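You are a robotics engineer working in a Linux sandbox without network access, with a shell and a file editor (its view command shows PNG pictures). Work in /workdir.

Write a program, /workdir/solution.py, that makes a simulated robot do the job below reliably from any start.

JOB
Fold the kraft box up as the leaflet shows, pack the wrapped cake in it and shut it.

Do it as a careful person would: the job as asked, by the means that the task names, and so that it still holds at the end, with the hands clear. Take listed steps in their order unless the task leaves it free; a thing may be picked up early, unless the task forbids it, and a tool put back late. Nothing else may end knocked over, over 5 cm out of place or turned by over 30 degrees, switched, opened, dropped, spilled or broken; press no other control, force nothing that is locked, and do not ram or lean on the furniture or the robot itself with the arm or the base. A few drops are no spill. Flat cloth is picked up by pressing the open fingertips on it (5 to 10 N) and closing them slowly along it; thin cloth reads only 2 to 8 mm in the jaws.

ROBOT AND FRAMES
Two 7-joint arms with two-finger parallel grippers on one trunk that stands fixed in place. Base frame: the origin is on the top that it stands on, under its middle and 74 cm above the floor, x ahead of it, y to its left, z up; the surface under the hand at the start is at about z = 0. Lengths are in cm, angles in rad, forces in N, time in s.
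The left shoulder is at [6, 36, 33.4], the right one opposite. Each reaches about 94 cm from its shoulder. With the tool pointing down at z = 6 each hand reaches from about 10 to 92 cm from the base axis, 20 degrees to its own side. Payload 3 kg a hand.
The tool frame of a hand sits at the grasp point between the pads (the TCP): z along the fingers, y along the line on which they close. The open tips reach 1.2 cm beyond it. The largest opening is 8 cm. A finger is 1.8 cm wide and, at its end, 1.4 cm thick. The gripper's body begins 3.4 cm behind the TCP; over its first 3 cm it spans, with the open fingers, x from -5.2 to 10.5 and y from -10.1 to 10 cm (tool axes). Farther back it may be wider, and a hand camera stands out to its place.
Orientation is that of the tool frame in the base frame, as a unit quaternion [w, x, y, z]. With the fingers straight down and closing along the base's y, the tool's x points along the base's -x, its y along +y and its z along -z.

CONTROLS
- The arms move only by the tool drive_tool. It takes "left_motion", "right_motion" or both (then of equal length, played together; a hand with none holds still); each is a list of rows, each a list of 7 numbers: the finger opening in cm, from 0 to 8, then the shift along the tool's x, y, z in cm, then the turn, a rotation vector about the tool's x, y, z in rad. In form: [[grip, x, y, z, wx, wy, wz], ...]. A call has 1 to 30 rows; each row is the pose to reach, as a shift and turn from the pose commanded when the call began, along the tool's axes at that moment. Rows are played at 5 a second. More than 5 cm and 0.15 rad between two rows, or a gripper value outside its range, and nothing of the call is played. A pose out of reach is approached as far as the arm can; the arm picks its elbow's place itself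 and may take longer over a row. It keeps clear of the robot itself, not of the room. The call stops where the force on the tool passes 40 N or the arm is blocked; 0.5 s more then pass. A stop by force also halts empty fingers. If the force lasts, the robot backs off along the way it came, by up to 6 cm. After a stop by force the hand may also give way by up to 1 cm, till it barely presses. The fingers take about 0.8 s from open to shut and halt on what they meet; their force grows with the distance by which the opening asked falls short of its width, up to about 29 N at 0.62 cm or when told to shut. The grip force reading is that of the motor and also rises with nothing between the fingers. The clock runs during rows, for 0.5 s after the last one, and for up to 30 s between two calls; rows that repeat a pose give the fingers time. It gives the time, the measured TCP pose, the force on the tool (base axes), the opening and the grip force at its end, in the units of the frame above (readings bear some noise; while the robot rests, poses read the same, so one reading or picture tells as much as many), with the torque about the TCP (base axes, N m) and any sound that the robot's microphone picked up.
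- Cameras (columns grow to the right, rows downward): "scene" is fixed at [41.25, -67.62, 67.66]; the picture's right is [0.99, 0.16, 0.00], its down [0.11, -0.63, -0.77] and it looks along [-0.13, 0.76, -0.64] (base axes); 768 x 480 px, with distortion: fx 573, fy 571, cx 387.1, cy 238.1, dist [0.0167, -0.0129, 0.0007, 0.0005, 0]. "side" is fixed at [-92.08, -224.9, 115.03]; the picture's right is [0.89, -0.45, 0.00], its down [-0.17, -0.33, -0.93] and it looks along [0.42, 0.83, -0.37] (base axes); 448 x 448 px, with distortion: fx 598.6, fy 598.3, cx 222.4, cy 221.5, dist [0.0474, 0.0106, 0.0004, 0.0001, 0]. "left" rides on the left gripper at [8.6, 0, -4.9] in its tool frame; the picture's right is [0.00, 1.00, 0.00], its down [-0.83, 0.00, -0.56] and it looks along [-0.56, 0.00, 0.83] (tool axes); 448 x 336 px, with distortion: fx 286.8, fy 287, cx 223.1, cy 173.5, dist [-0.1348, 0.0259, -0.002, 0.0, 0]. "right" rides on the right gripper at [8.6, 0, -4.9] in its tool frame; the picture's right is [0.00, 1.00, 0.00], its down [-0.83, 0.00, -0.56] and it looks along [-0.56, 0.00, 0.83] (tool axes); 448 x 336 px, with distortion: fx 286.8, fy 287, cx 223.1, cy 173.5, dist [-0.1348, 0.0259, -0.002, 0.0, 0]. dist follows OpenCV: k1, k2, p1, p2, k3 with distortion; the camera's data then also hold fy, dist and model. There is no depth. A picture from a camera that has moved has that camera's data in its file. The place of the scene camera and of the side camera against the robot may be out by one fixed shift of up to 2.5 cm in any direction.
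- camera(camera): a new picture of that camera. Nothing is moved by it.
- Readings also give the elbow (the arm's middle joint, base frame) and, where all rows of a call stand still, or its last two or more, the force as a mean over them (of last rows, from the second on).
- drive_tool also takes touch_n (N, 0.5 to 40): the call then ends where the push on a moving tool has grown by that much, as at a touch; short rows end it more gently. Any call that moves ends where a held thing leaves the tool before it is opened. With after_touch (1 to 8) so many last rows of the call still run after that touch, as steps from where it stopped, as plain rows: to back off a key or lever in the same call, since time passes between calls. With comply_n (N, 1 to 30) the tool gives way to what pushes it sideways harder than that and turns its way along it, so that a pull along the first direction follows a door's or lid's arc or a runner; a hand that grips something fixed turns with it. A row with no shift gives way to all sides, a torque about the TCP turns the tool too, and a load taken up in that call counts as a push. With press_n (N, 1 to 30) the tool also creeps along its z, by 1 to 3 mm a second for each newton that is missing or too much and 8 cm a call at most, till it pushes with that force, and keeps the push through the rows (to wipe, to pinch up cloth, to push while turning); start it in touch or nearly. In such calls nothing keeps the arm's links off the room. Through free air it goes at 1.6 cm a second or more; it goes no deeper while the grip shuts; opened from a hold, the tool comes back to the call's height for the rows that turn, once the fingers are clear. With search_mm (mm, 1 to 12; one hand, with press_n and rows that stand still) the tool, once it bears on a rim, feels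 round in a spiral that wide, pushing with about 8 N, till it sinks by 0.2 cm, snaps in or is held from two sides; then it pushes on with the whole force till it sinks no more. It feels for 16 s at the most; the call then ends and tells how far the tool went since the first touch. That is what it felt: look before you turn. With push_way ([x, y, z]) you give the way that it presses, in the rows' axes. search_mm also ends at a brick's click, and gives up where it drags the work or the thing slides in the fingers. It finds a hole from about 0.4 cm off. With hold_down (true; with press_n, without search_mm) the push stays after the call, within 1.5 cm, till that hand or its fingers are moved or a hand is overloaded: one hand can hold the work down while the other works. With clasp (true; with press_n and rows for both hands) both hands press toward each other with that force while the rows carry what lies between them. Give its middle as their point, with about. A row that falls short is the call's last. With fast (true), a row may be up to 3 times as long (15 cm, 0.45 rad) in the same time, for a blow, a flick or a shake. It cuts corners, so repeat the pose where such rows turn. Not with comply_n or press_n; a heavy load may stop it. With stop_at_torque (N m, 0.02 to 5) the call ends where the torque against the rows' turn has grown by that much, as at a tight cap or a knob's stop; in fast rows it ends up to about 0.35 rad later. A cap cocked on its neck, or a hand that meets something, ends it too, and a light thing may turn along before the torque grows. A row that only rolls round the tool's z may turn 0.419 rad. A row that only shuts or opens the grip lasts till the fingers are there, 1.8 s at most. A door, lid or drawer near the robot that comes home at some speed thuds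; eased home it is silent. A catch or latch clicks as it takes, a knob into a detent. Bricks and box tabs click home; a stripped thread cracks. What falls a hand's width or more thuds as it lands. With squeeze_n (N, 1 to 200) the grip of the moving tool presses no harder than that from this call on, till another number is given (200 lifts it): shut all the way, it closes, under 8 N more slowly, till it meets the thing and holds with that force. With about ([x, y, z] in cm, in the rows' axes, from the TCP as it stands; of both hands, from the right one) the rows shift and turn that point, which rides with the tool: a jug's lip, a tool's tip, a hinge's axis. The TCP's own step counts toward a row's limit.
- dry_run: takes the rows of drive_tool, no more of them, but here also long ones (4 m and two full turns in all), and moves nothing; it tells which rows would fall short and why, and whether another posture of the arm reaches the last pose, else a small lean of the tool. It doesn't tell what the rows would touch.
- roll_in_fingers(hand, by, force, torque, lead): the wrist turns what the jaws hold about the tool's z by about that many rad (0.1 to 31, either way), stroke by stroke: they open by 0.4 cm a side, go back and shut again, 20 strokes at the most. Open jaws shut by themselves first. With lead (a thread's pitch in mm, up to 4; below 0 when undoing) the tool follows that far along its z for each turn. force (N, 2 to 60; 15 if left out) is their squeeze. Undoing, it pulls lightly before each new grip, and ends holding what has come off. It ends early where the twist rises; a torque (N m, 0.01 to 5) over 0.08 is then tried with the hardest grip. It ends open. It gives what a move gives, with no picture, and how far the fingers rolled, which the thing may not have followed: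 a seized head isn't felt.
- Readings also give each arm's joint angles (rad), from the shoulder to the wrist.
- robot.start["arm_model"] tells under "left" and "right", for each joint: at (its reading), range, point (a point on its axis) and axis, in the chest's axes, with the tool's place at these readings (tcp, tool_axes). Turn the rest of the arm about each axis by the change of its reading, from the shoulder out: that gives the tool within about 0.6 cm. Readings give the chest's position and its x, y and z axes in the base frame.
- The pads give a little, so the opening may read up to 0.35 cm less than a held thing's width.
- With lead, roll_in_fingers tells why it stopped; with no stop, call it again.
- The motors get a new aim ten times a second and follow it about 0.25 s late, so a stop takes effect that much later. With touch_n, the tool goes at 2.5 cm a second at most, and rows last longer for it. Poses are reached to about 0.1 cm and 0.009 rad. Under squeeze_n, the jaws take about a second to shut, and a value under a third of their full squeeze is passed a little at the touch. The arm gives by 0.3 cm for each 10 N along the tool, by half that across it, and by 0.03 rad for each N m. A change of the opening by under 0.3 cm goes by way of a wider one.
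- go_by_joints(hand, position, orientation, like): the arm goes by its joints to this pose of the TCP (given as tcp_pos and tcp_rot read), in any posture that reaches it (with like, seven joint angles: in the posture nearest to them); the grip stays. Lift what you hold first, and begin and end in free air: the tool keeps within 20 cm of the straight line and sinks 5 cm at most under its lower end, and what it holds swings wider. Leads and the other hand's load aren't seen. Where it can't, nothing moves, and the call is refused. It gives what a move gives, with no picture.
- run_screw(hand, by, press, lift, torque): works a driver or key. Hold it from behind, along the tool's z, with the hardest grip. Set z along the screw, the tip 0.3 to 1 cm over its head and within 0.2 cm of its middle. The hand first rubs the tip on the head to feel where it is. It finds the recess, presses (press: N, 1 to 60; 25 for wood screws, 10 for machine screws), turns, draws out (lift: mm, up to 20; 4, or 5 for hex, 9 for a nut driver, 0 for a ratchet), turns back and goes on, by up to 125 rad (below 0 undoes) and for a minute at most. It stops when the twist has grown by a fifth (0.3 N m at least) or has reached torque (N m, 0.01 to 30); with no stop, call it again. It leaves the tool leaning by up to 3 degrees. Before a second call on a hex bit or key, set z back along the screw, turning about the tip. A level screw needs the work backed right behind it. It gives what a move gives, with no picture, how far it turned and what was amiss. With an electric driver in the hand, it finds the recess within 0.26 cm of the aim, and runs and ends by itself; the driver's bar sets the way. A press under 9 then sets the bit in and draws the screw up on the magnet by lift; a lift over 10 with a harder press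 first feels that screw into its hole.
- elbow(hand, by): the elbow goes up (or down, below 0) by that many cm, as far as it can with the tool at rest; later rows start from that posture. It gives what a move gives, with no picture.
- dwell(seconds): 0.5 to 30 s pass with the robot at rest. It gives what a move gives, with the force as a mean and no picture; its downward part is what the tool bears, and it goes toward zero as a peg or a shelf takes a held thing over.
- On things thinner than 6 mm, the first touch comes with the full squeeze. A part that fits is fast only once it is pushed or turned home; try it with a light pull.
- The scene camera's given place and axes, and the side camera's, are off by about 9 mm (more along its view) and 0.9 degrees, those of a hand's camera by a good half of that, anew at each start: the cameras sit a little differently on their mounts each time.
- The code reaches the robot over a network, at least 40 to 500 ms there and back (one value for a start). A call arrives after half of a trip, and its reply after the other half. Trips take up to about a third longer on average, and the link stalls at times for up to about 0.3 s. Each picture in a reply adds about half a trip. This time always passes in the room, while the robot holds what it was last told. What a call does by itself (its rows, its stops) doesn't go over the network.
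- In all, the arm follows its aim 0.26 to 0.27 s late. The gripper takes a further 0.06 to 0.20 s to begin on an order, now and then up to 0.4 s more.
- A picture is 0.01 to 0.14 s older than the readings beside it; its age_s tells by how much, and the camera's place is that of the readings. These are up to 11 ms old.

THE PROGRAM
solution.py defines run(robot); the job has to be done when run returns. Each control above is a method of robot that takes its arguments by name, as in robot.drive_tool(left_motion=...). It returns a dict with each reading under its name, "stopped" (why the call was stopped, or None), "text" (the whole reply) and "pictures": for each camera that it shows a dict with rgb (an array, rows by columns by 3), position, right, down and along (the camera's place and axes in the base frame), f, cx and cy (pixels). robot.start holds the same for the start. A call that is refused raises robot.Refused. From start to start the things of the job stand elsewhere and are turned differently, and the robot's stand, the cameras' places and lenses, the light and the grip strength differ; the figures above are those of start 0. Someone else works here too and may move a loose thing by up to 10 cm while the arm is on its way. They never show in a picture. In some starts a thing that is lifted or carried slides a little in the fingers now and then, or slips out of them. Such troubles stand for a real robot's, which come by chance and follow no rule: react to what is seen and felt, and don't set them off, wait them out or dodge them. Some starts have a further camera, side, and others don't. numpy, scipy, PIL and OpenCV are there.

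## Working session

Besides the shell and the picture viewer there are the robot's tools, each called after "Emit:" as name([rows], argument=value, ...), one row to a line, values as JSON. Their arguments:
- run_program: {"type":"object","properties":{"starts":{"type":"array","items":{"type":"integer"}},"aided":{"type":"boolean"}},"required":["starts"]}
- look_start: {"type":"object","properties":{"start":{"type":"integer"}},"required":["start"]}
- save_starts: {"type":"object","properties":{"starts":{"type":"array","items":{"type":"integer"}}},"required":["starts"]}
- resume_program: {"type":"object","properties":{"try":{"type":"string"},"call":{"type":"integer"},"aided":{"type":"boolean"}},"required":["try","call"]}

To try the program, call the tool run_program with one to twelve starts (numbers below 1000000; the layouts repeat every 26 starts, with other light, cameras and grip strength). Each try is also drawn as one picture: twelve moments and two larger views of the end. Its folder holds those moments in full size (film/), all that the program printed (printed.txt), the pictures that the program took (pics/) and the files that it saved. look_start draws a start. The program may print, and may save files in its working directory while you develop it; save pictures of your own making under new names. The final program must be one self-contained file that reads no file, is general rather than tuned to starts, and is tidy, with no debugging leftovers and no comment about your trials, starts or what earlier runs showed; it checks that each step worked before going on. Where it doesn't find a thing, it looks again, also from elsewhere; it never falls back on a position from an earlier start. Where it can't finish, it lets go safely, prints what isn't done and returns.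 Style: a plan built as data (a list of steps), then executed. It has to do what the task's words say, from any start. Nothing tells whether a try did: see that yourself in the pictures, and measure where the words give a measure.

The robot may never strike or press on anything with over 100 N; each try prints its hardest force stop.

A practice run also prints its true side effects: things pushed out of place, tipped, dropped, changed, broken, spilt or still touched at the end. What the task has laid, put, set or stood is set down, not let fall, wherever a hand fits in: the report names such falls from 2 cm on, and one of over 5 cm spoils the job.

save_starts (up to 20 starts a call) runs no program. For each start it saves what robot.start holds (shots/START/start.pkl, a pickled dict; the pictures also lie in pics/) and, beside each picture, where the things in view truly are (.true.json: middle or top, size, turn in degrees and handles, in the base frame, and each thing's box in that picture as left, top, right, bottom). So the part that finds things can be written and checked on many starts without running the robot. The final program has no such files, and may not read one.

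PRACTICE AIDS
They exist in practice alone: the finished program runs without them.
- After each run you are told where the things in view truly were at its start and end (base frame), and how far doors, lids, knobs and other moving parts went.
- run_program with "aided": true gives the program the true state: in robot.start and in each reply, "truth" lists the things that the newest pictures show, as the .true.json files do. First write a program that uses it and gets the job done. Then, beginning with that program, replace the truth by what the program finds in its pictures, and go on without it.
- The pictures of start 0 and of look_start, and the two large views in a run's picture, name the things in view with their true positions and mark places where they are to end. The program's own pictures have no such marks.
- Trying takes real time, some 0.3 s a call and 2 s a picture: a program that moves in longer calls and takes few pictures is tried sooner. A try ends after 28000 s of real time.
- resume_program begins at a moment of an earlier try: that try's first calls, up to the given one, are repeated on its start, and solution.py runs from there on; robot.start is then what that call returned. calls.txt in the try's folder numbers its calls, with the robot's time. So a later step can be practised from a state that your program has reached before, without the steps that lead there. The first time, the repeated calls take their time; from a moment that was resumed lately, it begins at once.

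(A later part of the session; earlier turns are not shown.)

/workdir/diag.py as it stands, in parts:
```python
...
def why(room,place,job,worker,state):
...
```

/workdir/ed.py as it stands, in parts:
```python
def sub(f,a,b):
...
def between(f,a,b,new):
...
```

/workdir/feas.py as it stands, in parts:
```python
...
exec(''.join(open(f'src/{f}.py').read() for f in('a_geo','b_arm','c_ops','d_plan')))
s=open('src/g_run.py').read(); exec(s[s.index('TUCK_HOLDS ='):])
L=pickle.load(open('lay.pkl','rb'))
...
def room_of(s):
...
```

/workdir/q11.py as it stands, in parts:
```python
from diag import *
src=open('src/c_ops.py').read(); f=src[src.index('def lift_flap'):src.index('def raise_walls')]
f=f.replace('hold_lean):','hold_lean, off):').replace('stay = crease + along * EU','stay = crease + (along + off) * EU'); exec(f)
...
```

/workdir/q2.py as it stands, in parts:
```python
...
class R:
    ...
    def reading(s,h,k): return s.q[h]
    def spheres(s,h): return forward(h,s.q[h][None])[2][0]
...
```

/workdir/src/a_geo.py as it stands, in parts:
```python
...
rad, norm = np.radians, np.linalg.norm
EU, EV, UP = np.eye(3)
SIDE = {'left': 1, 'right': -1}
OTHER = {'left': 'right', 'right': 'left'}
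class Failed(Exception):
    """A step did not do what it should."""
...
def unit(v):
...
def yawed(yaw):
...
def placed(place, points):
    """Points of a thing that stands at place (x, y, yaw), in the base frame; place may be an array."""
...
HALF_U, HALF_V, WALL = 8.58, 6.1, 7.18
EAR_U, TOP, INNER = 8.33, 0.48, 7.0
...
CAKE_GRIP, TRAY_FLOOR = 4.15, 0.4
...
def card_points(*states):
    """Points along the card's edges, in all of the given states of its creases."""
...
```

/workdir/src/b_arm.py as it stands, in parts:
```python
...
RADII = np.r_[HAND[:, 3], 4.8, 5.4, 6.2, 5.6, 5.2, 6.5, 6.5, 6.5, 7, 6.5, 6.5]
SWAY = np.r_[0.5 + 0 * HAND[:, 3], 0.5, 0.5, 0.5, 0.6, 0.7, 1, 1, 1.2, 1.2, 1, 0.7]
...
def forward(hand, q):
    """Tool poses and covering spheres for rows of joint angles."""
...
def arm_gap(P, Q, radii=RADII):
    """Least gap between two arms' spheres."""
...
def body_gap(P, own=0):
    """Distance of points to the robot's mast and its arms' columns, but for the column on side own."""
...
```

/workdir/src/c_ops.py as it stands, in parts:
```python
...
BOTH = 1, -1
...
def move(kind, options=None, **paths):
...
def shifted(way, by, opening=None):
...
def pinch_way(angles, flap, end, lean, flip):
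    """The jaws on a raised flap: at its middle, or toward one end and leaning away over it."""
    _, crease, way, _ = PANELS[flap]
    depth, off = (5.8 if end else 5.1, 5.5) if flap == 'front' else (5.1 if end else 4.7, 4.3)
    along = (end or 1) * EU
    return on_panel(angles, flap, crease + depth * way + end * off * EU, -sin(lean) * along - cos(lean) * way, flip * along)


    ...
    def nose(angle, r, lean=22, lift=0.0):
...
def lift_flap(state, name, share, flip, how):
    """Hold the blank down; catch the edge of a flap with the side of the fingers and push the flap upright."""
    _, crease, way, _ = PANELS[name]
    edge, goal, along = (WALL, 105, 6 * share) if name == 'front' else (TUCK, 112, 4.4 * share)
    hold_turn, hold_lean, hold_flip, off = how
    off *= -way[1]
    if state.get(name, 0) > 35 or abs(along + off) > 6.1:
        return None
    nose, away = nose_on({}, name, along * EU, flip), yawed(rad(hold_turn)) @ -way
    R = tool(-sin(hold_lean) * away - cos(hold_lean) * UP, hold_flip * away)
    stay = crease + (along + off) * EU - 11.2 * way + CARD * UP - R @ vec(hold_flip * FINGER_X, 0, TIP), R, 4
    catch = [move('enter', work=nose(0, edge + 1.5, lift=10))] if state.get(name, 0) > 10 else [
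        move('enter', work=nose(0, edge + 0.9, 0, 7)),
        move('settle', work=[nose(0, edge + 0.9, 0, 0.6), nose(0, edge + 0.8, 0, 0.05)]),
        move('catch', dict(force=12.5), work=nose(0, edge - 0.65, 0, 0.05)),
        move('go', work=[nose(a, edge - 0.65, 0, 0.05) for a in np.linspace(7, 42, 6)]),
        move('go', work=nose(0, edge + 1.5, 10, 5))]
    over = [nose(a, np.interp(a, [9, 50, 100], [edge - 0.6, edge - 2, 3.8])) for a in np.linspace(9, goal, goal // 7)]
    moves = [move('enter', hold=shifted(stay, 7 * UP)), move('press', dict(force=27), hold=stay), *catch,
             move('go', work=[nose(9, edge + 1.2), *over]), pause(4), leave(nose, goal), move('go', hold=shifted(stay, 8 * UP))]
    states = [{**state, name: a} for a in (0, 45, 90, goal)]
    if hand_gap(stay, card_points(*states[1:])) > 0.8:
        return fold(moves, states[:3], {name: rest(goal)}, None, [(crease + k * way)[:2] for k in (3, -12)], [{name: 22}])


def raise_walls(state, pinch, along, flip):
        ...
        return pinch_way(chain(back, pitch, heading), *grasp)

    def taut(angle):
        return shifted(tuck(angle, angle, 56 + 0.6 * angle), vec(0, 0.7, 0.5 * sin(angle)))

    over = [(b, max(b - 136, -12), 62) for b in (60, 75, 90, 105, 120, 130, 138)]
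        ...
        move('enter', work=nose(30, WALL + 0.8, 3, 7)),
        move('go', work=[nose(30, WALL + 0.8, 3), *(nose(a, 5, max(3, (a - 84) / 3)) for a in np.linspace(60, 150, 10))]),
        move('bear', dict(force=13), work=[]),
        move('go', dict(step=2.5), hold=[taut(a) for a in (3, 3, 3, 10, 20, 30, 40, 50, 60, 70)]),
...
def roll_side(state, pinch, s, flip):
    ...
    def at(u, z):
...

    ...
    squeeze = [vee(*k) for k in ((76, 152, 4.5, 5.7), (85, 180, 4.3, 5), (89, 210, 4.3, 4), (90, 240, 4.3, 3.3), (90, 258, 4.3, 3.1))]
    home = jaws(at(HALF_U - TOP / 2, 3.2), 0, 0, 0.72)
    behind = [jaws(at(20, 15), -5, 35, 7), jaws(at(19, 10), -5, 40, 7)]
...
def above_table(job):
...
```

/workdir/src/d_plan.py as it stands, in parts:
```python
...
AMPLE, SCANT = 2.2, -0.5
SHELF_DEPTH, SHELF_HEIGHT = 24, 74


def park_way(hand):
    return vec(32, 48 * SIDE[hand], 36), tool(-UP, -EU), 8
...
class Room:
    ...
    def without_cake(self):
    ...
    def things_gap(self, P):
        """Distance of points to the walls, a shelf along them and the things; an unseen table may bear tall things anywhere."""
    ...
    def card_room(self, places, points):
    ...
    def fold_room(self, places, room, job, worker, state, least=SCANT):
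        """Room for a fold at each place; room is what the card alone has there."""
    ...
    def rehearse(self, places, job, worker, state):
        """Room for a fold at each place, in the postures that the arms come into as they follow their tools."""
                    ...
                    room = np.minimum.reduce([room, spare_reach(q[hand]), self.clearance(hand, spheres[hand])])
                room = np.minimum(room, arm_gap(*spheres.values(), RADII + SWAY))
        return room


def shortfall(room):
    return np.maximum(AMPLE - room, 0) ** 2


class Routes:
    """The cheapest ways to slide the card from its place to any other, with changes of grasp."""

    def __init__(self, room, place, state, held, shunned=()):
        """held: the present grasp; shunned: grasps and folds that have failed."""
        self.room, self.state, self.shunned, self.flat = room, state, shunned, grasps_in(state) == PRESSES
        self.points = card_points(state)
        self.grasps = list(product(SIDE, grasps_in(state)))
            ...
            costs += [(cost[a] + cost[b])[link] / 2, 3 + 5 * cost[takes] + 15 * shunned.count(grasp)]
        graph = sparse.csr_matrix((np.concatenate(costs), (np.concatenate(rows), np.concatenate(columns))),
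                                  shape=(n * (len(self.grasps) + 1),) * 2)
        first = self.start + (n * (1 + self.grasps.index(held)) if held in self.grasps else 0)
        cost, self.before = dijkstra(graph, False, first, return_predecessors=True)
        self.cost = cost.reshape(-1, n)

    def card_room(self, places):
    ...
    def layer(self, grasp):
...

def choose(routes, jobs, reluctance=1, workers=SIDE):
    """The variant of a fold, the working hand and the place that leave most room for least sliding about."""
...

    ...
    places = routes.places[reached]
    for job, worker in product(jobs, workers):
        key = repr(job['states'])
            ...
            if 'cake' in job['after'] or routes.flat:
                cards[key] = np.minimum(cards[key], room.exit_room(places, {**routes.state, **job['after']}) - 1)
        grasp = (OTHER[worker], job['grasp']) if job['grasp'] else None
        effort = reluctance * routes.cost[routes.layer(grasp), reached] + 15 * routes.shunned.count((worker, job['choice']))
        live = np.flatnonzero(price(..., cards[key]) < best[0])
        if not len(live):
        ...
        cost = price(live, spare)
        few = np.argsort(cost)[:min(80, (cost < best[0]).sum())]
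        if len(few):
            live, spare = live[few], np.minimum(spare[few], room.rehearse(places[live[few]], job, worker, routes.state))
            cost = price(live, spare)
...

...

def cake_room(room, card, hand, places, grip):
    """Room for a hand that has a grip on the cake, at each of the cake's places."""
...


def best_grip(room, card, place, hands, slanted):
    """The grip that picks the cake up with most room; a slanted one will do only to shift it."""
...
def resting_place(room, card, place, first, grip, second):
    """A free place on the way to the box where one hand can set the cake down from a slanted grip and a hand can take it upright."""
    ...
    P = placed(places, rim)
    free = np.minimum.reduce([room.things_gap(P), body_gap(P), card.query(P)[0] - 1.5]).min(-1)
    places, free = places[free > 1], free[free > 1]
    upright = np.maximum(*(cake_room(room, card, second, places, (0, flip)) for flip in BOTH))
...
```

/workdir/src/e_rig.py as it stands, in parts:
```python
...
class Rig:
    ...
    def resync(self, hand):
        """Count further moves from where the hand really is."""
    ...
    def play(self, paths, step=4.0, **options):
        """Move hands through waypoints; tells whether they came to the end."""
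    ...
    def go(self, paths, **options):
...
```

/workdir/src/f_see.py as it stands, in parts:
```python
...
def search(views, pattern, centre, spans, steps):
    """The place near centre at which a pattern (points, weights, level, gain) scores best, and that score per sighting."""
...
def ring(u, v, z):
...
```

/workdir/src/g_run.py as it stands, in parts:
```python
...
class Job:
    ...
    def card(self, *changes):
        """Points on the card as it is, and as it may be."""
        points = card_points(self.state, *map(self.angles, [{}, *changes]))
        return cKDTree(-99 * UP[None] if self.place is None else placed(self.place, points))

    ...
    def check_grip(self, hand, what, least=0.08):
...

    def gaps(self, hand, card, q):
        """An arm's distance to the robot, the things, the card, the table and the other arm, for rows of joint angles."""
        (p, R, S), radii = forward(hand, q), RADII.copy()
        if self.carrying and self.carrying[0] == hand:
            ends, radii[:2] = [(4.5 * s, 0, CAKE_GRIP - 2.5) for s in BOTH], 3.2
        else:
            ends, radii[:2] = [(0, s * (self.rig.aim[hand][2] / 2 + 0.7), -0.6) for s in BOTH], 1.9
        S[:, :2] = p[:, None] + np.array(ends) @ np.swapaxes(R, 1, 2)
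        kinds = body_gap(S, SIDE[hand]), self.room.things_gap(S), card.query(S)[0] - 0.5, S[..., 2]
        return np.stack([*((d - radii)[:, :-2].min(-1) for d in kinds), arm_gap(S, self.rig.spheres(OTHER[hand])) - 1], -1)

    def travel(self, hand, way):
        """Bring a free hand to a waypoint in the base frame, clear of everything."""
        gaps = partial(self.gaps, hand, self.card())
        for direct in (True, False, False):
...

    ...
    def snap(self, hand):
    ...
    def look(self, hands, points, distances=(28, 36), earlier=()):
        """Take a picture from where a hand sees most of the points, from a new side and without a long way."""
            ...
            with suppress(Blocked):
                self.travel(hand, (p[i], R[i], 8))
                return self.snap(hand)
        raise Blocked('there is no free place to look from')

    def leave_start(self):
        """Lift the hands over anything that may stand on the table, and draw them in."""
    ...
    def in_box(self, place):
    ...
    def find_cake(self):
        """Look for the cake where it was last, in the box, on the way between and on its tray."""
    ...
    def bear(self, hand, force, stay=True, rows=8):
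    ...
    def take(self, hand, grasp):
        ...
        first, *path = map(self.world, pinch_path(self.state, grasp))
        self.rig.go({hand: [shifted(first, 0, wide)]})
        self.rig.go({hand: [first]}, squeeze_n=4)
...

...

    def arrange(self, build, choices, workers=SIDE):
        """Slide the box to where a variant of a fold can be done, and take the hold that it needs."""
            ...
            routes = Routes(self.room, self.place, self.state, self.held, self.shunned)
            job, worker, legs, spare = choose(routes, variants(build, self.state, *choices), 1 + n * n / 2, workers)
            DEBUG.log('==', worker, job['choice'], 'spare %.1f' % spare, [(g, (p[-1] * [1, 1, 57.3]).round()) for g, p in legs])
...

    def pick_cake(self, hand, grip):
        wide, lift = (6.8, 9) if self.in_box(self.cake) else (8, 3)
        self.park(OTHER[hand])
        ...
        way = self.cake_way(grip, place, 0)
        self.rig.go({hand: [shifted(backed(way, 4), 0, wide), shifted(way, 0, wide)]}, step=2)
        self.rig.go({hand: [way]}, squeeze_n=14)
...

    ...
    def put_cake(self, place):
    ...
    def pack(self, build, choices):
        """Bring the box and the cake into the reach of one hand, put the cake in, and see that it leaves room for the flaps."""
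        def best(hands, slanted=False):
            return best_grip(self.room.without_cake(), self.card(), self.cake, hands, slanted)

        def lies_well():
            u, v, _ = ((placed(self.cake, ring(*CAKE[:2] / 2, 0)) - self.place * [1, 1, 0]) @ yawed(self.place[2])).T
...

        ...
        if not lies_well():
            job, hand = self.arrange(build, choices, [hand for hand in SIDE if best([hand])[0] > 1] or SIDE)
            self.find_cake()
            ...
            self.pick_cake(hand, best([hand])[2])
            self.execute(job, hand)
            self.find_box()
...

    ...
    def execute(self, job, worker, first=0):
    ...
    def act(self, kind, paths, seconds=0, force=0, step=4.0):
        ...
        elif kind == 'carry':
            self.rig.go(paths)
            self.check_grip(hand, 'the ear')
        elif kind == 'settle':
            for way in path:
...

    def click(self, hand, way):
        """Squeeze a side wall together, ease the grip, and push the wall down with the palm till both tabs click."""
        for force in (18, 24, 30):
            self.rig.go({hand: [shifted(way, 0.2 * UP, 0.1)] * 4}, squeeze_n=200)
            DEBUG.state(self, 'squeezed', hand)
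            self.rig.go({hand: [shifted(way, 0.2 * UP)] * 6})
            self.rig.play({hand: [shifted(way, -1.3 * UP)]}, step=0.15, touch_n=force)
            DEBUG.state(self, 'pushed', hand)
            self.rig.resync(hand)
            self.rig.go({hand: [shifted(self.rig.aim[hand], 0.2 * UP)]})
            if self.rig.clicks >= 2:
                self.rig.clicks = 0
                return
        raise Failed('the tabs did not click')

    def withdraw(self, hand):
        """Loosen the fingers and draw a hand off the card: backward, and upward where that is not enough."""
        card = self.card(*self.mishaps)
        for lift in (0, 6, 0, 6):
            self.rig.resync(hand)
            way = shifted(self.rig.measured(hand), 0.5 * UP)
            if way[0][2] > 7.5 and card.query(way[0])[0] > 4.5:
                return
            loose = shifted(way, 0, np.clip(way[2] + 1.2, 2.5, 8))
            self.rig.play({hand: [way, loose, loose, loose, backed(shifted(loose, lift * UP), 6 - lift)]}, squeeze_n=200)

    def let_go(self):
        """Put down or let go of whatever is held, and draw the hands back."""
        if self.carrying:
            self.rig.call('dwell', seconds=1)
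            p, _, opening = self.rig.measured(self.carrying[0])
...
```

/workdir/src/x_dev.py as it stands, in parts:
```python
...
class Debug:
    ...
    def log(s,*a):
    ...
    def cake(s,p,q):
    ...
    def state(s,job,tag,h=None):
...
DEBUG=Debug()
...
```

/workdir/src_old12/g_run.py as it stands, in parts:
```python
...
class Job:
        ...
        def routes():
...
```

```bash
cd /workdir; cp -r src src_old14; cat ed.py; cat > /tmp/e1.py <<'E'
from ed import *
C,D,G='src/c_ops.py','src/d_plan.py','src/g_run.py'
sub(C,"(5.8 if end else 5.1, 5.5) if flap == 'front'","(6.6 if end else 6.3, 5.5) if flap == 'front'")
sub(C,"""        move('go', work=[nose(30, WALL + 0.8, 3), *(nose(a, 5, max(3, (a - 84) / 3)) for a in np.linspace(60, 150, 10))]),
""","""        move('go', work=[nose(30, WALL + 0.8, 3, -0.8), *(nose(a, WALL, 3, -1.2) for a in (45, 60, 75, 90))]
             + [nose(a, 5, (a - 84) / 3) for a in range(100, 151, 10)]),
""")
sub(C,"work=[nose(0, edge + 0.9, 0, 0.6), nose(0, edge + 0.8, 0, 0.05)])","work=[nose(0, edge + 0.8, 0, lift) for lift in (0.7, 0.25, 0.05)])")
sub(C,"home = jaws(at(HALF_U - TOP / 2, 3.2), 0, 0, 0.72)","home = jaws(at(HALF_U - TOP / 2, 3.4), 0, 0, 0.1)")
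sub(D,"SHELF_DEPTH, SHELF_HEIGHT = 24, 74\n","""SHELF_DEPTH, SHELF_HEIGHT = 24, 74
NUDGES = np.array([(0, 0, 0), (0, -1.3, 0), (0.7, -0.5, 0.02), (-0.7, -0.5, -0.02), (0, 0.5, 0)])
NO_CARD = cKDTree(-99 * UP[None])
""")
sub(D,"""                room = np.minimum(room, arm_gap(*spheres.values(), RADII + SWAY))
        return room
""","""                room = np.minimum(room, arm_gap(*spheres.values(), RADII + SWAY))
        return room

    def steady_room(self, places, job, worker, state):
        \"\"\"The rehearsed room at each place; less where a small error in the place would cost much of it.\"\"\"
        near = places[:, None] + NUDGES @ np.swapaxes(yawed(places[:, 2]), 1, 2)
        room = self.rehearse(near.reshape(-1, 3), job, worker, state).reshape(len(places), -1)
        return (room + 1.4 * NUDGES.any(1)).min(1)

    def cake_access(self, places, points):
        \"\"\"Room that the card leaves to a hand that is to pick the cake up.\"\"\"
        if 'cake' not in self.things:
            return np.inf
        return 0.4 * (norm((placed(places, points) - self.things['cake'][0])[..., :2], axis=-1).min(-1) - 9)
""")
sub(D,"""        graph = sparse.csr_matrix((np.concatenate(costs), (np.concatenate(rows), np.concatenate(columns))),
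                                  shape=(n * (len(self.grasps) + 1),) * 2)
        first = self.start + (n * (1 + self.grasps.index(held)) if held in self.grasps else 0)
""","""        first = self.start + (n * self.layer(held) if held in self.grasps else 0)
        graph = sparse.csr_matrix((np.r_[0.1, *costs], (np.r_[first, *rows], np.r_[self.start, *columns])),
                                  shape=(n * (len(self.grasps) + 1),) * 2)
""".replace("np.r_[0.1, *costs], (np.r_[first, *rows], np.r_[self.start, *columns])","np.hstack([9, *costs]), (np.hstack([first, *rows]), np.hstack([self.start, *columns]))"))
sub(D,"def choose(routes, jobs, reluctance=1, workers=SIDE):","def choose(routes, jobs, reluctance=1, favoured=SIDE):")
sub(D,"for job, worker in product(jobs, workers):","for job, worker in product(jobs, SIDE):")
sub(D,"""{**routes.state, **job['after']}) - 1)
""","""{**routes.state, **job['after']}) - 1)
            if 'cake' in job['after']:
                cards[key] = np.minimum(cards[key], room.cake_access(places, routes.points))
""")
sub(D,"""        effort = reluctance * routes.cost[routes.layer(grasp), reached] + 15 * routes.shunned.count((worker, job['choice']))
""","""        effort = reluctance * (routes.cost[routes.layer(grasp), reached] + 60 * (worker not in favoured))
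        effort += 15 * routes.shunned.count((worker, job['choice']))
""")
sub(D,"min(80, (cost < best[0]).sum())","min(60, (cost < best[0]).sum())")
sub(D,"room.rehearse(places[live[few]], job, worker, routes.state))","room.steady_room(places[live[few]], job, worker, routes.state))")
sub(D,"def cake_room(room,",'''def headroom(card, places):
    """How far the card keeps off the space above the cake and the fingers beside it, at each of the cake's places."""
    return cKDTree(card.data[:, :2]).query(placed(places, ring(6, 6.3, 0))[..., :2])[0].min(-1) - 1.5


def cake_room(room,''')
sub(D,"""    free = np.minimum.reduce([room.things_gap(P), body_gap(P), card.query(P)[0] - 1.5]).min(-1)
""","""    free = np.minimum(np.minimum(room.things_gap(P), body_gap(P) - 2).min(-1), headroom(card, places))
""")
sub(G,"return cKDTree(-99 * UP[None] if self.place is None else placed(self.place, points))","return NO_CARD if self.place is None else cKDTree(placed(self.place, points))")
between(G,"    def gaps(self, hand, card, q):","    def travel(",'''    def gaps(self, hand, card, q):
        """For rows of joint angles: an arm's distance to the robot, the things, the card, the table and the other arm,
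        and how far the cake is from being tipped."""
        (p, R, S), radii = forward(hand, q), RADII.copy()
        if loaded := bool(self.carrying) and self.carrying[0] == hand:
            ends, radii[:2] = [(4.5 * s, 0, CAKE_GRIP - 2.5) for s in BOTH], 3.2
        else:
            ends, radii[:2] = [(0, s * (self.rig.aim[hand][2] / 2 + 0.7), -0.6) for s in BOTH], 1.9
        S[:, :2] = p[:, None] + np.array(ends) @ np.swapaxes(R, 1, 2)
        kinds = body_gap(S, SIDE[hand]), self.room.things_gap(S), card.query(S)[0] - 0.5, S[..., 2]
        other, level = arm_gap(S, self.rig.spheres(OTHER[hand])) - 1, 12 - 30 * loaded * (1 + R[:, 2, 2])
        return np.stack([*((d - radii)[:, :-2].min(-1) for d in kinds), other, level], -1)

''')
sub(G,"""                self.travel(hand, (p[i], R[i], 8))
                return self.snap(hand)
""","""                self.travel(hand, (p[i], R[i], 8))
                return self.snap(hand)
        if max(distances) < 70:
            return self.look(hands, points, [distance + 14 for distance in distances], earlier)
""")
sub(G,"self.rig.go({hand: [shifted(first, 0, wide)]})","self.rig.go({hand: [shifted(first, 0, wide)]}, touch_n=12)")
sub(G,"def arrange(self, build, choices, workers=SIDE):","def arrange(self, build, choices, favoured=SIDE):")
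sub(G,"1 + n * n / 2, workers)","1 + n * n / 2, favoured)")
sub(G,"shifted(way, 0, wide)]}, step=2)","shifted(way, 0, wide)]}, step=2, touch_n=12)")
between(G,"        def best(hands, slanted=False):","        def lies_well():",'''        def best(hands, card, slanted=False):
            return best_grip(self.room.without_cake(), card, self.cake, hands, slanted)

''')
between(G,"            job, hand = self.arrange(build, choices, [hand for","            self.execute(job, hand)",'''            takers = [hand for hand in SIDE if best([hand], NO_CARD)[0] > 1] or [best(SIDE, NO_CARD, True)[1]]
            job, hand = self.arrange(build, choices, takers)
            self.find_cake()
            if best([hand], self.card())[0] < 1 and not self.in_box(self.cake):
                spare, first, grip = best(SIDE, self.card(), True)
                place = resting_place(self.room.without_cake(), self.card(), self.cake, first, grip, hand)
                DEBUG.log('shift cake', first, grip, place * [1, 1, 57.3])
                self.pick_cake(spare, first, grip)
                self.put_cake(place)
                self.find_cake()
            self.pick_cake(*best([hand], self.card()))
''')
sub(G,"""    def pick_cake(self, hand, grip):
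        wide, lift""","""    def pick_cake(self, spare, hand, grip):
        DEBUG.log('pick %.1f' % spare, hand, grip, headroom(self.card(), self.cake[None]))
        if spare < SCANT or not self.in_box(self.cake) and headroom(self.card(), self.cake[None]) < 0:
            raise Failed('there is no room to pick the cake up')
        wide, lift""")
sub(G,"""            self.rig.go(paths)
            self.check_grip(hand, 'the ear')
        elif kind == 'settle'""","""            self.rig.go(paths, touch_n=18)
            self.check_grip(hand, 'the ear')
        elif kind == 'settle'""")
between(G,"    def click(self, hand, way):","    def withdraw(",'''    def click(self, hand, way):
        """Squeeze a side wall together, ease the grip, and push the wall down with the palm till both tabs click.

        The ears under the wall give way only if the back wall can right itself, so the other hand yields to the lid."""
        other = OTHER[hand]
        for opening in (0.7, 0.66, 0.74, 0.68):
            self.rig.go({hand: [way] * 4}, squeeze_n=200)
            DEBUG.state(self, 'squeezed', hand)
            self.check_grip(hand, 'the side wall', 0.4)
            self.rig.go({hand: [shifted(way, 0, opening)] * 7})
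            self.rig.play({hand: [shifted(way, -1.5 * UP, opening)]}, step=0.15, touch_n=14)
            self.rig.aim[hand] = shifted(self.rig.aim[hand], 0, opening)
            DEBUG.state(self, 'pushed', hand)
            if self.rig.clicks < 2:
                self.bear(hand, 22, False)
                DEBUG.state(self, 'borne', hand)
            for _ in range(3):
                pull = self.rig.reading(other, 'contact_force') * [1, 1, 0]
                DEBUG.log('     pull', (yawed(self.place[2]).T @ pull).round(1), 'grip', self.rig.reading(hand, 'grip_force'))
                if self.rig.clicks < 2 and norm(pull) > 1.5:
                    self.rig.go({other: [shifted(self.rig.aim[other], 0.25 * unit(pull))] * 4})
                    DEBUG.state(self, 'yielded', hand)
            self.rig.go({hand: [shifted(self.rig.aim[hand], 1.0 * UP)] * 2})
            self.rig.resync(hand)
            if self.rig.clicks >= 2:
                self.rig.clicks = 0
                return
        raise Failed('the tabs did not click')

''')
E
PYTHONPATH=. python3 /tmp/e1.py; grep -n "home" src/c_ops.py; ./lg.sh 067:61 236,262 | cut -c1-170
```

```text
def sub(f,a,b):
    s=open(f).read(); assert s.count(a)==1,(f,a,s.count(a)); open(f,'w').write(s.replace(a,b))
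def between(f,a,b,new):
    s=open(f).read(); i=s.index(a); j=s.index(b,i+1) if b else len(s); open(f,'w').write(s[:i]+new+s[j:])
214:    """Tip the box to get under a side's three panels, curl them over the ears and squeeze the inner wall home."""
233:    home = jaws(at(HALF_U - TOP / 2, 3.4), 0, 0, 0.1)
248:        move('click', work=home),
249:        move('go', work=[shifted(home, 0, 3), shifted(home, 0, 3), shifted(home, 9 * UP, 3)]),
294 slid l [-0.1 20.4 12.2] F [-0 0 0] g=0.16 | B=76 F=90 lbe=75 lw=-6 L=-74 rbe=76 rfe=79 rw=-6 T=66 box [0.1 1.3 0.1]
294 slid l [-0.1 20.4 12.2] F [-0 0 0] g=0.16 |  box [0.1 1.3 0.1]
 fits find *6.63/0.88 sd 0.23 err [ 0.14 -0.14 0.38] rw+6 lw+6
 room here 1.0
== right ((0, 0, -1), 'front', -1, -1) spare 2.4 [(('left', ('tuck', 0, 0, -1)), array([ 28., 6., -63]))]
298 slid l [-0.1 20.5 12.2] F [ 0 1 -0] g=0.16 |  box [0.2 1.3 0.4]
298 slid l [-0.1 20.5 12.2] F [ 0 1 -0] g=0.16 |  box [0.2 1.3 0.4]
 fits find *6.56/0.90 sd 0.21 err [ 0.01 -0.17 0.35] rw+6
 room here 1.2
302 go l [ 0 20.1 12.3] F [ 0 -0 0] g=0.16 | lfe=-9 box [0.1 1.7 0.4]
 fits glance *4.91/0.29 sd 1.03 err [-0.06 1.64 0.35] L-8 lfe+7 rw+6 lw+6 F-10 B+6
 fits find *6.69/0.91 sd 0.19 err [-0.02 -0.12 0.31] rw+6
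311 enter r [-12.5 -7.2 13.5] F [-0 0 -0] g=6.49 |  box [-0 -0.1 0.3]
312 go r [-12.6 -6.9 5.7] F [0 0 0] g=4.96 |  box [-0 -0.1 0.3]
314 pinch r [-12.6 -6.9 5.6] F [-0 -0 0] g=0.18 | L=-71 box [-0.1 0 0.3]
315 carry r [-5.1 -3.6 5.7] F [1 0 1] g=0.18 | B=72 lfe=140 box [0.1 0.1 0.3]
316 wait r [-5.1 -3.6 5.7] F [-0 -1 0] g=0.18 |  box [0.1 0.1 0.3]
317 go r [-8.7 -2.4 11.6] F [-1 0 -0] g=2.46 | lfe=81 box [-0.1 0.2 0.3]
 fits find *5.95/0.88 5.91/0.88 5.91/0.89 sd 0.26 err [-0.04 -0.15 0.41] rw+6
CK 321 roll_side {'tuck': 54, 'front': 86, ('front ear', 1): 81, ('front ear', -1): 81, 'back': 65, 'lid': -75, ('back ear', -1): 81, ('back ear', 1): 81}
```

```bash
cd /workdir; sed -i '/self.rig.aim\[hand\] = shifted(self.rig.aim\[hand\], 0, opening)/d' src/g_run.py; ./lg.sh 067:61 263,284 | cut -c1-170; for s in 29 34 39 44 54 57 61 64 72; do grep -A5 "travel *[lr] \[ *-\?2[34]\.[0-9]* .* 1[12]\.\? *[0-9]*\]" runs/067_start$s/log.txt | grep -v "!!" | python3 -c "
import sys,re
o=[]
for l in sys.stdin:
    if '|' in l and ' go ' in l:
        a,b=l.split('|',1); d=dict(re.findall(r'(\w+)=(-?\d+)',b)); s='r' if re.search(r'\[ *(\d)',a) else 'l'
        o.append(s+'o='+d.get(s+'o','0')+' B='+d.get('B','?')+' '+re.sub(' +',' ',re.search(r'box \[.*?\] t\S+',b)[0][4:]))
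print($s,' | '.join(o))"; done
```

```text
== right ((0, 0, -1), 1, 1) spare 2.3 [(('left', ('tuck', 0, 0, -1)), array([ 25., 0., -53]))]
 tray 0.57 [ 21.9 -27.6 -87.5]
 cake 0.90 [-0.09 -0.09 0.28]
325 slid l [-0 20.5 12.2] F [ 0 -0 0] g=0.16 | B=72 F=89 lbe=75 lfe=81 lw=-6 L=-70 rbe=75 rfe=79 rw=-6 T=65 box [0.1 1.6 0.4]
325 slid l [-0 20.5 12.2] F [ 0 -0 0] g=0.16 |  box [0.1 1.6 0.4]
 fits find *7.09/0.95 sd 0.17 err [ 0.08 -0.15 -0.46] rw+6 lw+6
 room here 1.5
328 go l [-2.8 19.2 17.9] F [-1 0 1] g=0.16 | B=85 lo=3 L=-63 T=52 box [ 2.2 -0.1 1.5] t4
329 travel r [23.6 -0 12 ] F [0 0 1] g=8.00 |  box [ 2.2 -0.1 1.5] t3
332 settle r [21.6 0 7.6] F [-0 1 -0] g=8.00 |  box [ 2.3 -0.2 1.5] t3
333 go r [18.2 0 4.7] F [-0 -0 0] g=8.00 |  box [ 2.3 -0.2 1.5] t3
334 go r [16.4 0.1 9.7] F [ 0 -0 -1] g=8.00 | L=-73 ro=6 T=61 box [2.2 0.2 1.5] t6
335 go r [13.9 0.1 11.8] F [-0 -0 0] g=8.00 |  box [2.2 0.2 1.5] t7
336 go r [11.5 0.1 13.5] F [ 1 -0 -0] g=6.99 |  box [2.2 0.2 1.5] t7
337 go r [ 8.5 0 14 ] F [ 0 0 -1] g=5.97 |  box [2.2 0.2 1.5] t7
338 go r [ 5.6 0.1 13.3] F [-1 -1 0] g=5.01 |  box [2.2 0.2 1.5] t7
339 go r [ 3.5 0.1 11.8] F [-1 -0 1] g=3.99 |  box [2.2 0.2 1.5] t7
340 wait r [ 3.5 0.1 11.8] F [-1 1 -0] g=3.99 |  box [2.2 0.2 1.5] t7
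29 ro=0 B=85 [ 0.2 -0. -0.3] t10 | ro=28 B=84 [-0.1 0.4 -0.3] t1 | ro=42 B=83 [-0.1 0.4 -0.3] t0 | ro=58 B=83 [-0.1 0.3 -0.3] t0 | ro=0 B=88 [ 0.2 -0.2 0.2] t10 | lo=25 B=88 [0.1 0.2 0.2] t3 | lo=41 B=87 [0.1 0. 0.2] t1 | lo=58 B=87 [ 0.1 -0.1 0.2] t0
34 ro=0 B=84 [ 0.5 -0. -0.2] t10 | ro=25 B=85 [ 0.1 0.3 -0.2] t3 | ro=40 B=84 [ 0.4 0.1 -0.2] t0 | ro=56 B=84 [0.4 0. 0.8] t0 | ro=0 B=85 [-0.2 -0.3 0.1] t10 | lo=26 B=85 [0.1 0.3 0.1] t3 | lo=42 B=85 [ 0. -0.2 0.1] t0 | ro=0 B=85 [-0.1 -0.2 0.1] t0
39 ro=0 B=83 [ 0.4 -0.1 -0.4] t10 | ro=25 B=86 [ 0.2 0.4 -0.4] t4 | ro=41 B=83 [ 0.2 0.2 -0.4] t0 | ro=56 B=83 [ 0.3 -0. -0.4] t1 | ro=0 B=86 [-0.1 -0.4 -0.5] t10 | lo=26 B=86 [0.1 0.2 0.5] t2 | ro=0 B=86 [-0. -0. -0.5] t0 | ro=0 B=86 [-0.1 -0.1 -0.5] t0
44 
54 ro=-1 B=82 [0.4 0.1 0. ] t10 | ro=25 B=83 [0. 0.4 0. ] t2 | ro=40 B=82 [0.1 0.2 1. ] t1 | ro=56 B=82 [0.1 0.1 1. ] t1 | lo=0 B=80 [-0.3 0.3 -0.6] t10 | lo=27 B=80 [-0.2 0.6 -0.6] t1 | ro=0 B=80 [-0.2 0.5 -0.6] t1 | lo=55 B=80 [-0.3 0.5 -0.6] t1
57 ro=0 B=82 [-0.5 -0.3 -0. ] t10 | lo=24 B=85 [ 0. 0. -0.] t3 | lo=40 B=84 [-0.2 -0.4 -0. ] t0 | lo=57 B=84 [-0.1 -0.7 -0. ] t1 | ro=0 B=85 [ 0.4 -0.5 0.6] t10 | ro=25 B=85 [0.1 0. 0.6] t1 | ro=39 B=84 [ 0.2 -0.2 0.6] t1 | ro=56 B=84 [ 0.2 -0.3 0.6] t1
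61 ro=0 B=85 [ 2.3 -0.2 1.5] t3 | ro=6 B=87 [2.2 0.2 1.5] t6 | ro=7 B=87 [2.2 0.2 1.5] t7 | ro=7 B=87 [2.2 0.2 1.5] t7 | ro=0 B=83 [-0.2 0. 0.2] t10 | lo=25 B=84 [0. 0.5 0.2] t3 | lo=40 B=82 [-0. 0.3 0.2] t0 | lo=56 B=83 [-0.1 0.2 0.2] t0 | ro=0 B=86 [ 0.4 -0.4 -0.3] t10 | ro=23 B=86 [ 0.2 0.2 -0.3] t2 | ro=38 B=84 [ 0.3 -0.1 0.7] t1 | ro=55 B=84 [ 0.3 -0.1 0.7] t0
64 ro=-1 B=83 [ 0.4 -0.4 0.2] t10 | ro=24 B=86 [ 0.2 -0. 0.2] t2 | ro=40 B=83 [ 0.2 -0.3 0.2] t1 | ro=57 B=82 [ 0.1 -0.4 0.2] t2 | lo=0 B=87 [-0.4 -0.4 -0.2] t10 | ro=0 B=87 [-0. 0.2 -0.2] t2 | lo=39 B=87 [-0.2 -0.2 -0.2] t1 | ro=0 B=87 [-0.2 -0.3 -0.2] t1
72 ro=6 B=82 [-0.4 0.1 -0.6] t10 | lo=25 B=84 [-0.1 0.4 -0.6] t2 | lo=41 B=82 [-0.2 0.2 -0.6] t1 | lo=56 B=83 [-0.2 0.1 -0.6] t1 | ro=0 B=86 [ 0.2 -0.5 -0.2] t10 | ro=26 B=86 [ 0.1 0.1 -0.2] t0 | ro=39 B=86 [ 0.1 -0.1 -0.2] t1 | ro=56 B=86 [ 0.2 -0.1 -0.2] t1
```

```bash
cd /workdir; cat feas.py | head -30; cat > cs.py <<'E'
from diag import *
import pickle
rng=np.random.default_rng(0)
for s in map(int,sys.argv[1:]):
    room,place=room_of(s); r=Routes(room,place,{},None); live=np.flatnonzero(np.isfinite(r.cost[0])); P=r.places[live]
    cards={n:room.card_room(P,card_points(*[{n:a} for a in (0,45,90)])) for n in ('tuck','front')}
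    seen={}
    def ev(c):
        if c not in seen:
            name,share,flip,how,w=c; job=lift_flap({},name,share,flip,how); seen[c]=(-9,None,None)
            if job and above_table(job) and abs(share)<=1 and 0<=how[1]<=48 and abs(how[3])<=5:
                sp=room.fold_room(P,cards[name],job,w,{},-3); sp[sp<=-3]=-3; i=sp.argmax(); seen[c]=(sp[i],P[i],job)
        return seen[c][0]
    for _ in range(1200):
        ev((str(rng.choice(['tuck','front'])),float(rng.choice([0,.5,-.5,1,-1])),int(rng.choice(BOTH)),(int(rng.choice(range(-90,91,15))),int(rng.choice([10,20,30,40])),int(rng.choice(BOTH)),float(rng.choice([0,3.5,-3.5,5,-5]))),str(rng.choice(list(SIDE)))))
    for _ in range(1500):
        top=sorted(seen,key=lambda c:-seen[c][0])[:25]; n,sh,f,(t,l,hf,o),w=top[rng.integers(25)]
        ev((n,sh+float(rng.choice([0,0,.5,-.5])),f*int(rng.choice([1,1,1,-1])),(t+int(rng.choice([0,15,-15])),l+int(rng.choice([0,5,-5])),hf,float(rng.choice([o,o,0,3.5,-3.5,5,-5]))),w))
    print('==',s,(place*D).round(),'edges',room.edges,len(P))
    top=sorted(seen,key=lambda c:-seen[c][0])
    for c in top[:5]+[c for c in top if abs(c[3][3])<4][:4]: print('  %.1f'%seen[c][0],(seen[c][1]*D).round(),c,why(room,seen[c][1],seen[c][2],c[4],{}),flush=True)
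E
sed -i 's/^rng=/D=vec(1,1,57.3); rng=/' cs.py; time python3 chain.py 7 9 | cut -c1-150
```

```text
import sys,time,pickle
exec(''.join(open(f'src/{f}.py').read() for f in('a_geo','b_arm','c_ops','d_plan')))
s=open('src/g_run.py').read(); exec(s[s.index('TUCK_HOLDS ='):])
L=pickle.load(open('lay.pkl','rb'))
def pl(t): return vec(t[0][0],t[0][1],rad(t[2]))
def room_of(s):
    l=L[s]; b=pl(l['kraft box']); c=pl(l['wrapped cake'])
    if 'box leaflet' in l: lf=pl(l['box leaflet']); back=placed(lf,np.pad(rect(-21,21,-9.65,9.65),((0,0),(0,1))))[:,0].max(); e=(back-78,back); lo,hi=-85,back
    else: lf=vec(b[0]-44,b[1],rad(90)); e=(-42,{10:29,8:35,15:35,20:35}.get(s,31)); lo,hi=lf[0]-10,85
    return Room((lo,-max(67,-c[1]+16)),(hi,max(67,c[1]+16)),e,{'leaflet':(lf,LEAFLET),'tray':(c,TRAY),'cake':(c,CAKE+TRAY_FLOOR*UP)}),b
if __name__=='__main__':
  N=int(sys.argv[1])
  for s in map(int,sys.argv[2:]):
    room,place=room_of(s); state={}; held=None; print('==',s,place[:2],np.degrees(place[2]).round())
    for b,*ch in PLAN[:N]:
        t=time.time(); r=Routes(room,place,state,held); t1=time.time(); jobs=variants(b,state,*ch); name=b.__name__
        try: job,w,legs,place,spare=choose(r,jobs)
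        except Failed: print(name,'NONE',np.isfinite(r.cost[0]).sum()); job=jobs[0]; state={**state,**job['after']}; held=None; continue
        print('%-10s %-5s %s spare %.1f'%(name,w,np.r_[place[:2],np.degrees(wrap(place[2]))].round(),spare),job['choice'],[(g[0][0]+str(g[1][0])[0],*g[1][1:],len(p)) for g,p in legs],'%.0f+%.0fs'%(t1-t,time.time()-t1),flush=True)
        state={**state,**job['after']}; held=(OTHER[w],job['grasp']) if job['grasp'] else None
== 9 [18.1  8.8] -59.0
lift_flap  left  [ 18.   9. -59.] spare 2.2 ('tuck', -1, 1, (0, 25, 1, 0)) [] 
lift_flap  right [26. 19. -9.] spare 2.0 ('front', 1, 1, (-30, 40, -1, 0)) [('lt', 14)] 
raise_walls right [ 26.  17. -19.] spare 2.1 ((1, 25, -1), 3.5, 1) [('lt', 4)] 
turn_ear   right [ 26.  19. -59.] spare 2.7 ((1, 25, -1), 'front', 1, 1) [('lt', 9)] 
turn_ear   right [ 24.   5. -59.] spare 2.2 ((1, 25, -1), 'back', -1, -1) [('lt', 11)] 
turn_ear   right [36. 25. 31.] spare 2.2 ((1, 25, -1), 'front', -1, -1) [('lt', 31)] 
turn_ear   right [ 26.  21. -39.] spare 2.1 ((-1, 25, 1), 'back', 1, 1) [('lt', 19), ('lt', 1)] 
roll_side  right [ 24.   3. -49.] spare 2.4 ((0, 0, -1), 1, 1) [('lt', 3), ('lt', 14)] 
roll_side  left  [  22.    3. -149.] spare 2.1 ((-1, 25, -1), -1, -1) [('lt', 19), ('rt', 3)] 
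lower_cake left  [  24.    9. -149.] spare 2.1 (1,) [('rt', 6)] 
fold_wing  left  [  24.    5. -119.] spare 1.6 ((1, 25, 1), -1, -1) [('rf', 8), ('rt', 1)] 
fold_wing  left  [ 40.  11. 161.] spare 1.6 ((-1, 25, 1), 1, -1) [('rt', 1), ('rf', 20), ('rt', 1)] 
shut_lid   left  [  40.   15. -179.] spare 2.3 (1,) [('rt', 1), ('rf', 6)] 
takes 10 cpu 67
real	1m7.337s
user	1m4.822s
sys	0m2.656s
```

```bash
cd /workdir && ls && wc -l src/*.py && cat cs.py && cat mk2.py && cat t_a.py
```

```text
c12.txt
c9.txt
chain.py
chain_all.txt
ck_174.pkl
cs.py
diag.py
e1.py
e2.py
e3.py
e4.py
e5.py
e6.py
ed.py
f1.txt
f2.txt
feas.py
feas1.py
feas2.py
geo.py
kin.py
last.sh
lay.pkl
lay.py
lg.sh
lib0.py
lib1.py
log.txt
mk.py
mk2.py
motions.pkl
pics
pl.py
q1.py
q10.py
q11.py
q12.py
q2.py
q20.py
q21.py
q22.py
q3.py
q4.py
q5.py
q6.py
q7.py
q8.py
q9.py
runs
shots
show.sh
sm.py
solution.py
src
src_old10
src_old11
src_old12
src_old13
src_old14
src_old8
src_old9
start0
summ.py
t1.py
t2.py
t3.py
t_a.py
t_b.py
t_c.py
t_d.py
t_e.py
t_s.py
t_x.py
t_x0.py
t_x1.py
t_x2.py
v1.py
v2.py
v3.py
v4.py
v5.py
v6.py
v7.py
v8.py
vb.py
vis.py
vw.py
   176 src/a_geo.py
   126 src/b_arm.py
   336 src/c_ops.py
   347 src/d_plan.py
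   101 src/e_rig.py
   282 src/f_see.py
   606 src/g_run.py
    73 src/x_dev.py
  2047 total
from diag import *
import pickle
D=vec(1,1,57.3); rng=np.random.default_rng(0)
for s in map(int,sys.argv[1:]):
    room,place=room_of(s); r=Routes(room,place,{},None); live=np.flatnonzero(np.isfinite(r.cost[0])); P=r.places[live]
    cards={n:room.card_room(P,card_points(*[{n:a} for a in (0,45,90)])) for n in ('tuck','front')}
    seen={}
    def ev(c):
        if c not in seen:
            name,share,flip,how,w=c; job=lift_flap({},name,share,flip,how); seen[c]=(-9,None,None)
            if job and above_table(job) and abs(share)<=1 and 0<=how[1]<=48 and abs(how[3])<=5:
                sp=room.fold_room(P,cards[name],job,w,{},-3); sp[sp<=-3]=-3; i=sp.argmax(); seen[c]=(sp[i],P[i],job)
        return seen[c][0]
    for _ in range(1200):
        ev((str(rng.choice(['tuck','front'])),float(rng.choice([0,.5,-.5,1,-1])),int(rng.choice(BOTH)),(int(rng.choice(range(-90,91,15))),int(rng.choice([10,20,30,40])),int(rng.choice(BOTH)),float(rng.choice([0,3.5,-3.5,5,-5]))),str(rng.choice(list(SIDE)))))
    for _ in range(1500):
        top=sorted(seen,key=lambda c:-seen[c][0])[:25]; n,sh,f,(t,l,hf,o),w=top[rng.integers(25)]
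        ev((n,sh+float(rng.choice([0,0,.5,-.5])),f*int(rng.choice([1,1,1,-1])),(t+int(rng.choice([0,15,-15])),l+int(rng.choice([0,5,-5])),hf,float(rng.choice([o,o,0,3.5,-3.5,5,-5]))),w))
    print('==',s,(place*D).round(),'edges',room.edges,len(P))
    top=sorted(seen,key=lambda c:-seen[c][0])
    for c in top[:5]+[c for c in top if abs(c[3][3])<4][:4]: print('  %.1f'%seen[c][0],(seen[c][1]*D).round(),c,why(room,seen[c][1],seen[c][2],c[4],{}),flush=True)
import sys,glob,base64,pickle
# mk2.py main.py [run call [move index]]
s=''.join(open(f).read() for f in sorted(glob.glob('src/[a-x]_*.py')))+'\n'
a=sys.argv[2:]; ck=None
if a:
    C=pickle.load(open(glob.glob('runs/%s*/ck.pkl'%a[0].replace(':','_start'))[0],'rb')); n=int(a[1])
    if n not in C: print(sorted(C))
    print(pickle.loads(C[n])[5:]); ck=base64.b64encode(C[n]).decode(),n,int(a[2]) if a[2:] else None
import os
s+='CHEAT=%r\n'%bool(os.environ.get('CHEAT'))+'CK=%r\n'%(ck,)+open(sys.argv[1]).read()
open('solution.py','w').write(s); compile(s,'solution.py','exec')
import base64,os,traceback,time
def run(robot):
    DEBUG.reply(robot.start,0); job=Job(robot); first=0; mid=None; DEBUG.cheat=CHEAT
    try:
        if CK:
            d,cams,clicks,job.rig.aim,room,first,mid=pickle.loads(base64.b64decode(CK[0])); DEBUG.n=CK[1]; job.__dict__.update(d); job.rig.clicks=clicks or 0
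            for h in SIDE: job.cameras[h].__dict__.update(cams[h])
            job.room.__dict__.update(room); DEBUG.state(job,'resume')
        else: job.survey()
        for k,(name,*step) in list(enumerate(PLAN))[first:]:
            DEBUG.step=k
            if mid:
                j=dict(step[0](job.state,*mid[0]),choice=mid[0]); job.execute(j,mid[1],mid[2] if CK[2] is None else CK[2]); mid=None
                if step[0] is not lower_cake: job.confirm(j)
            job.perform(*step)
        DEBUG.log('DONE'); job.let_go(); job.park(*SIDE)
    except (Failed,Stop) as e: DEBUG.log('GAVE UP',e)
    except Exception: DEBUG.log('CRASH',traceback.format_exc())
    DEBUG.log('  ALL',' '.join('%s=%.0f'%(SHORT[n[10:]],x['now']) for n,x in sorted(DEBUG.T.items()) if n[10:] in SHORT and abs(x['now'])>0.7),'cpu %.0f'%time.process_time(),'t %.0f'%job.rig.last['time_s'],'calls',DEBUG.n)
```

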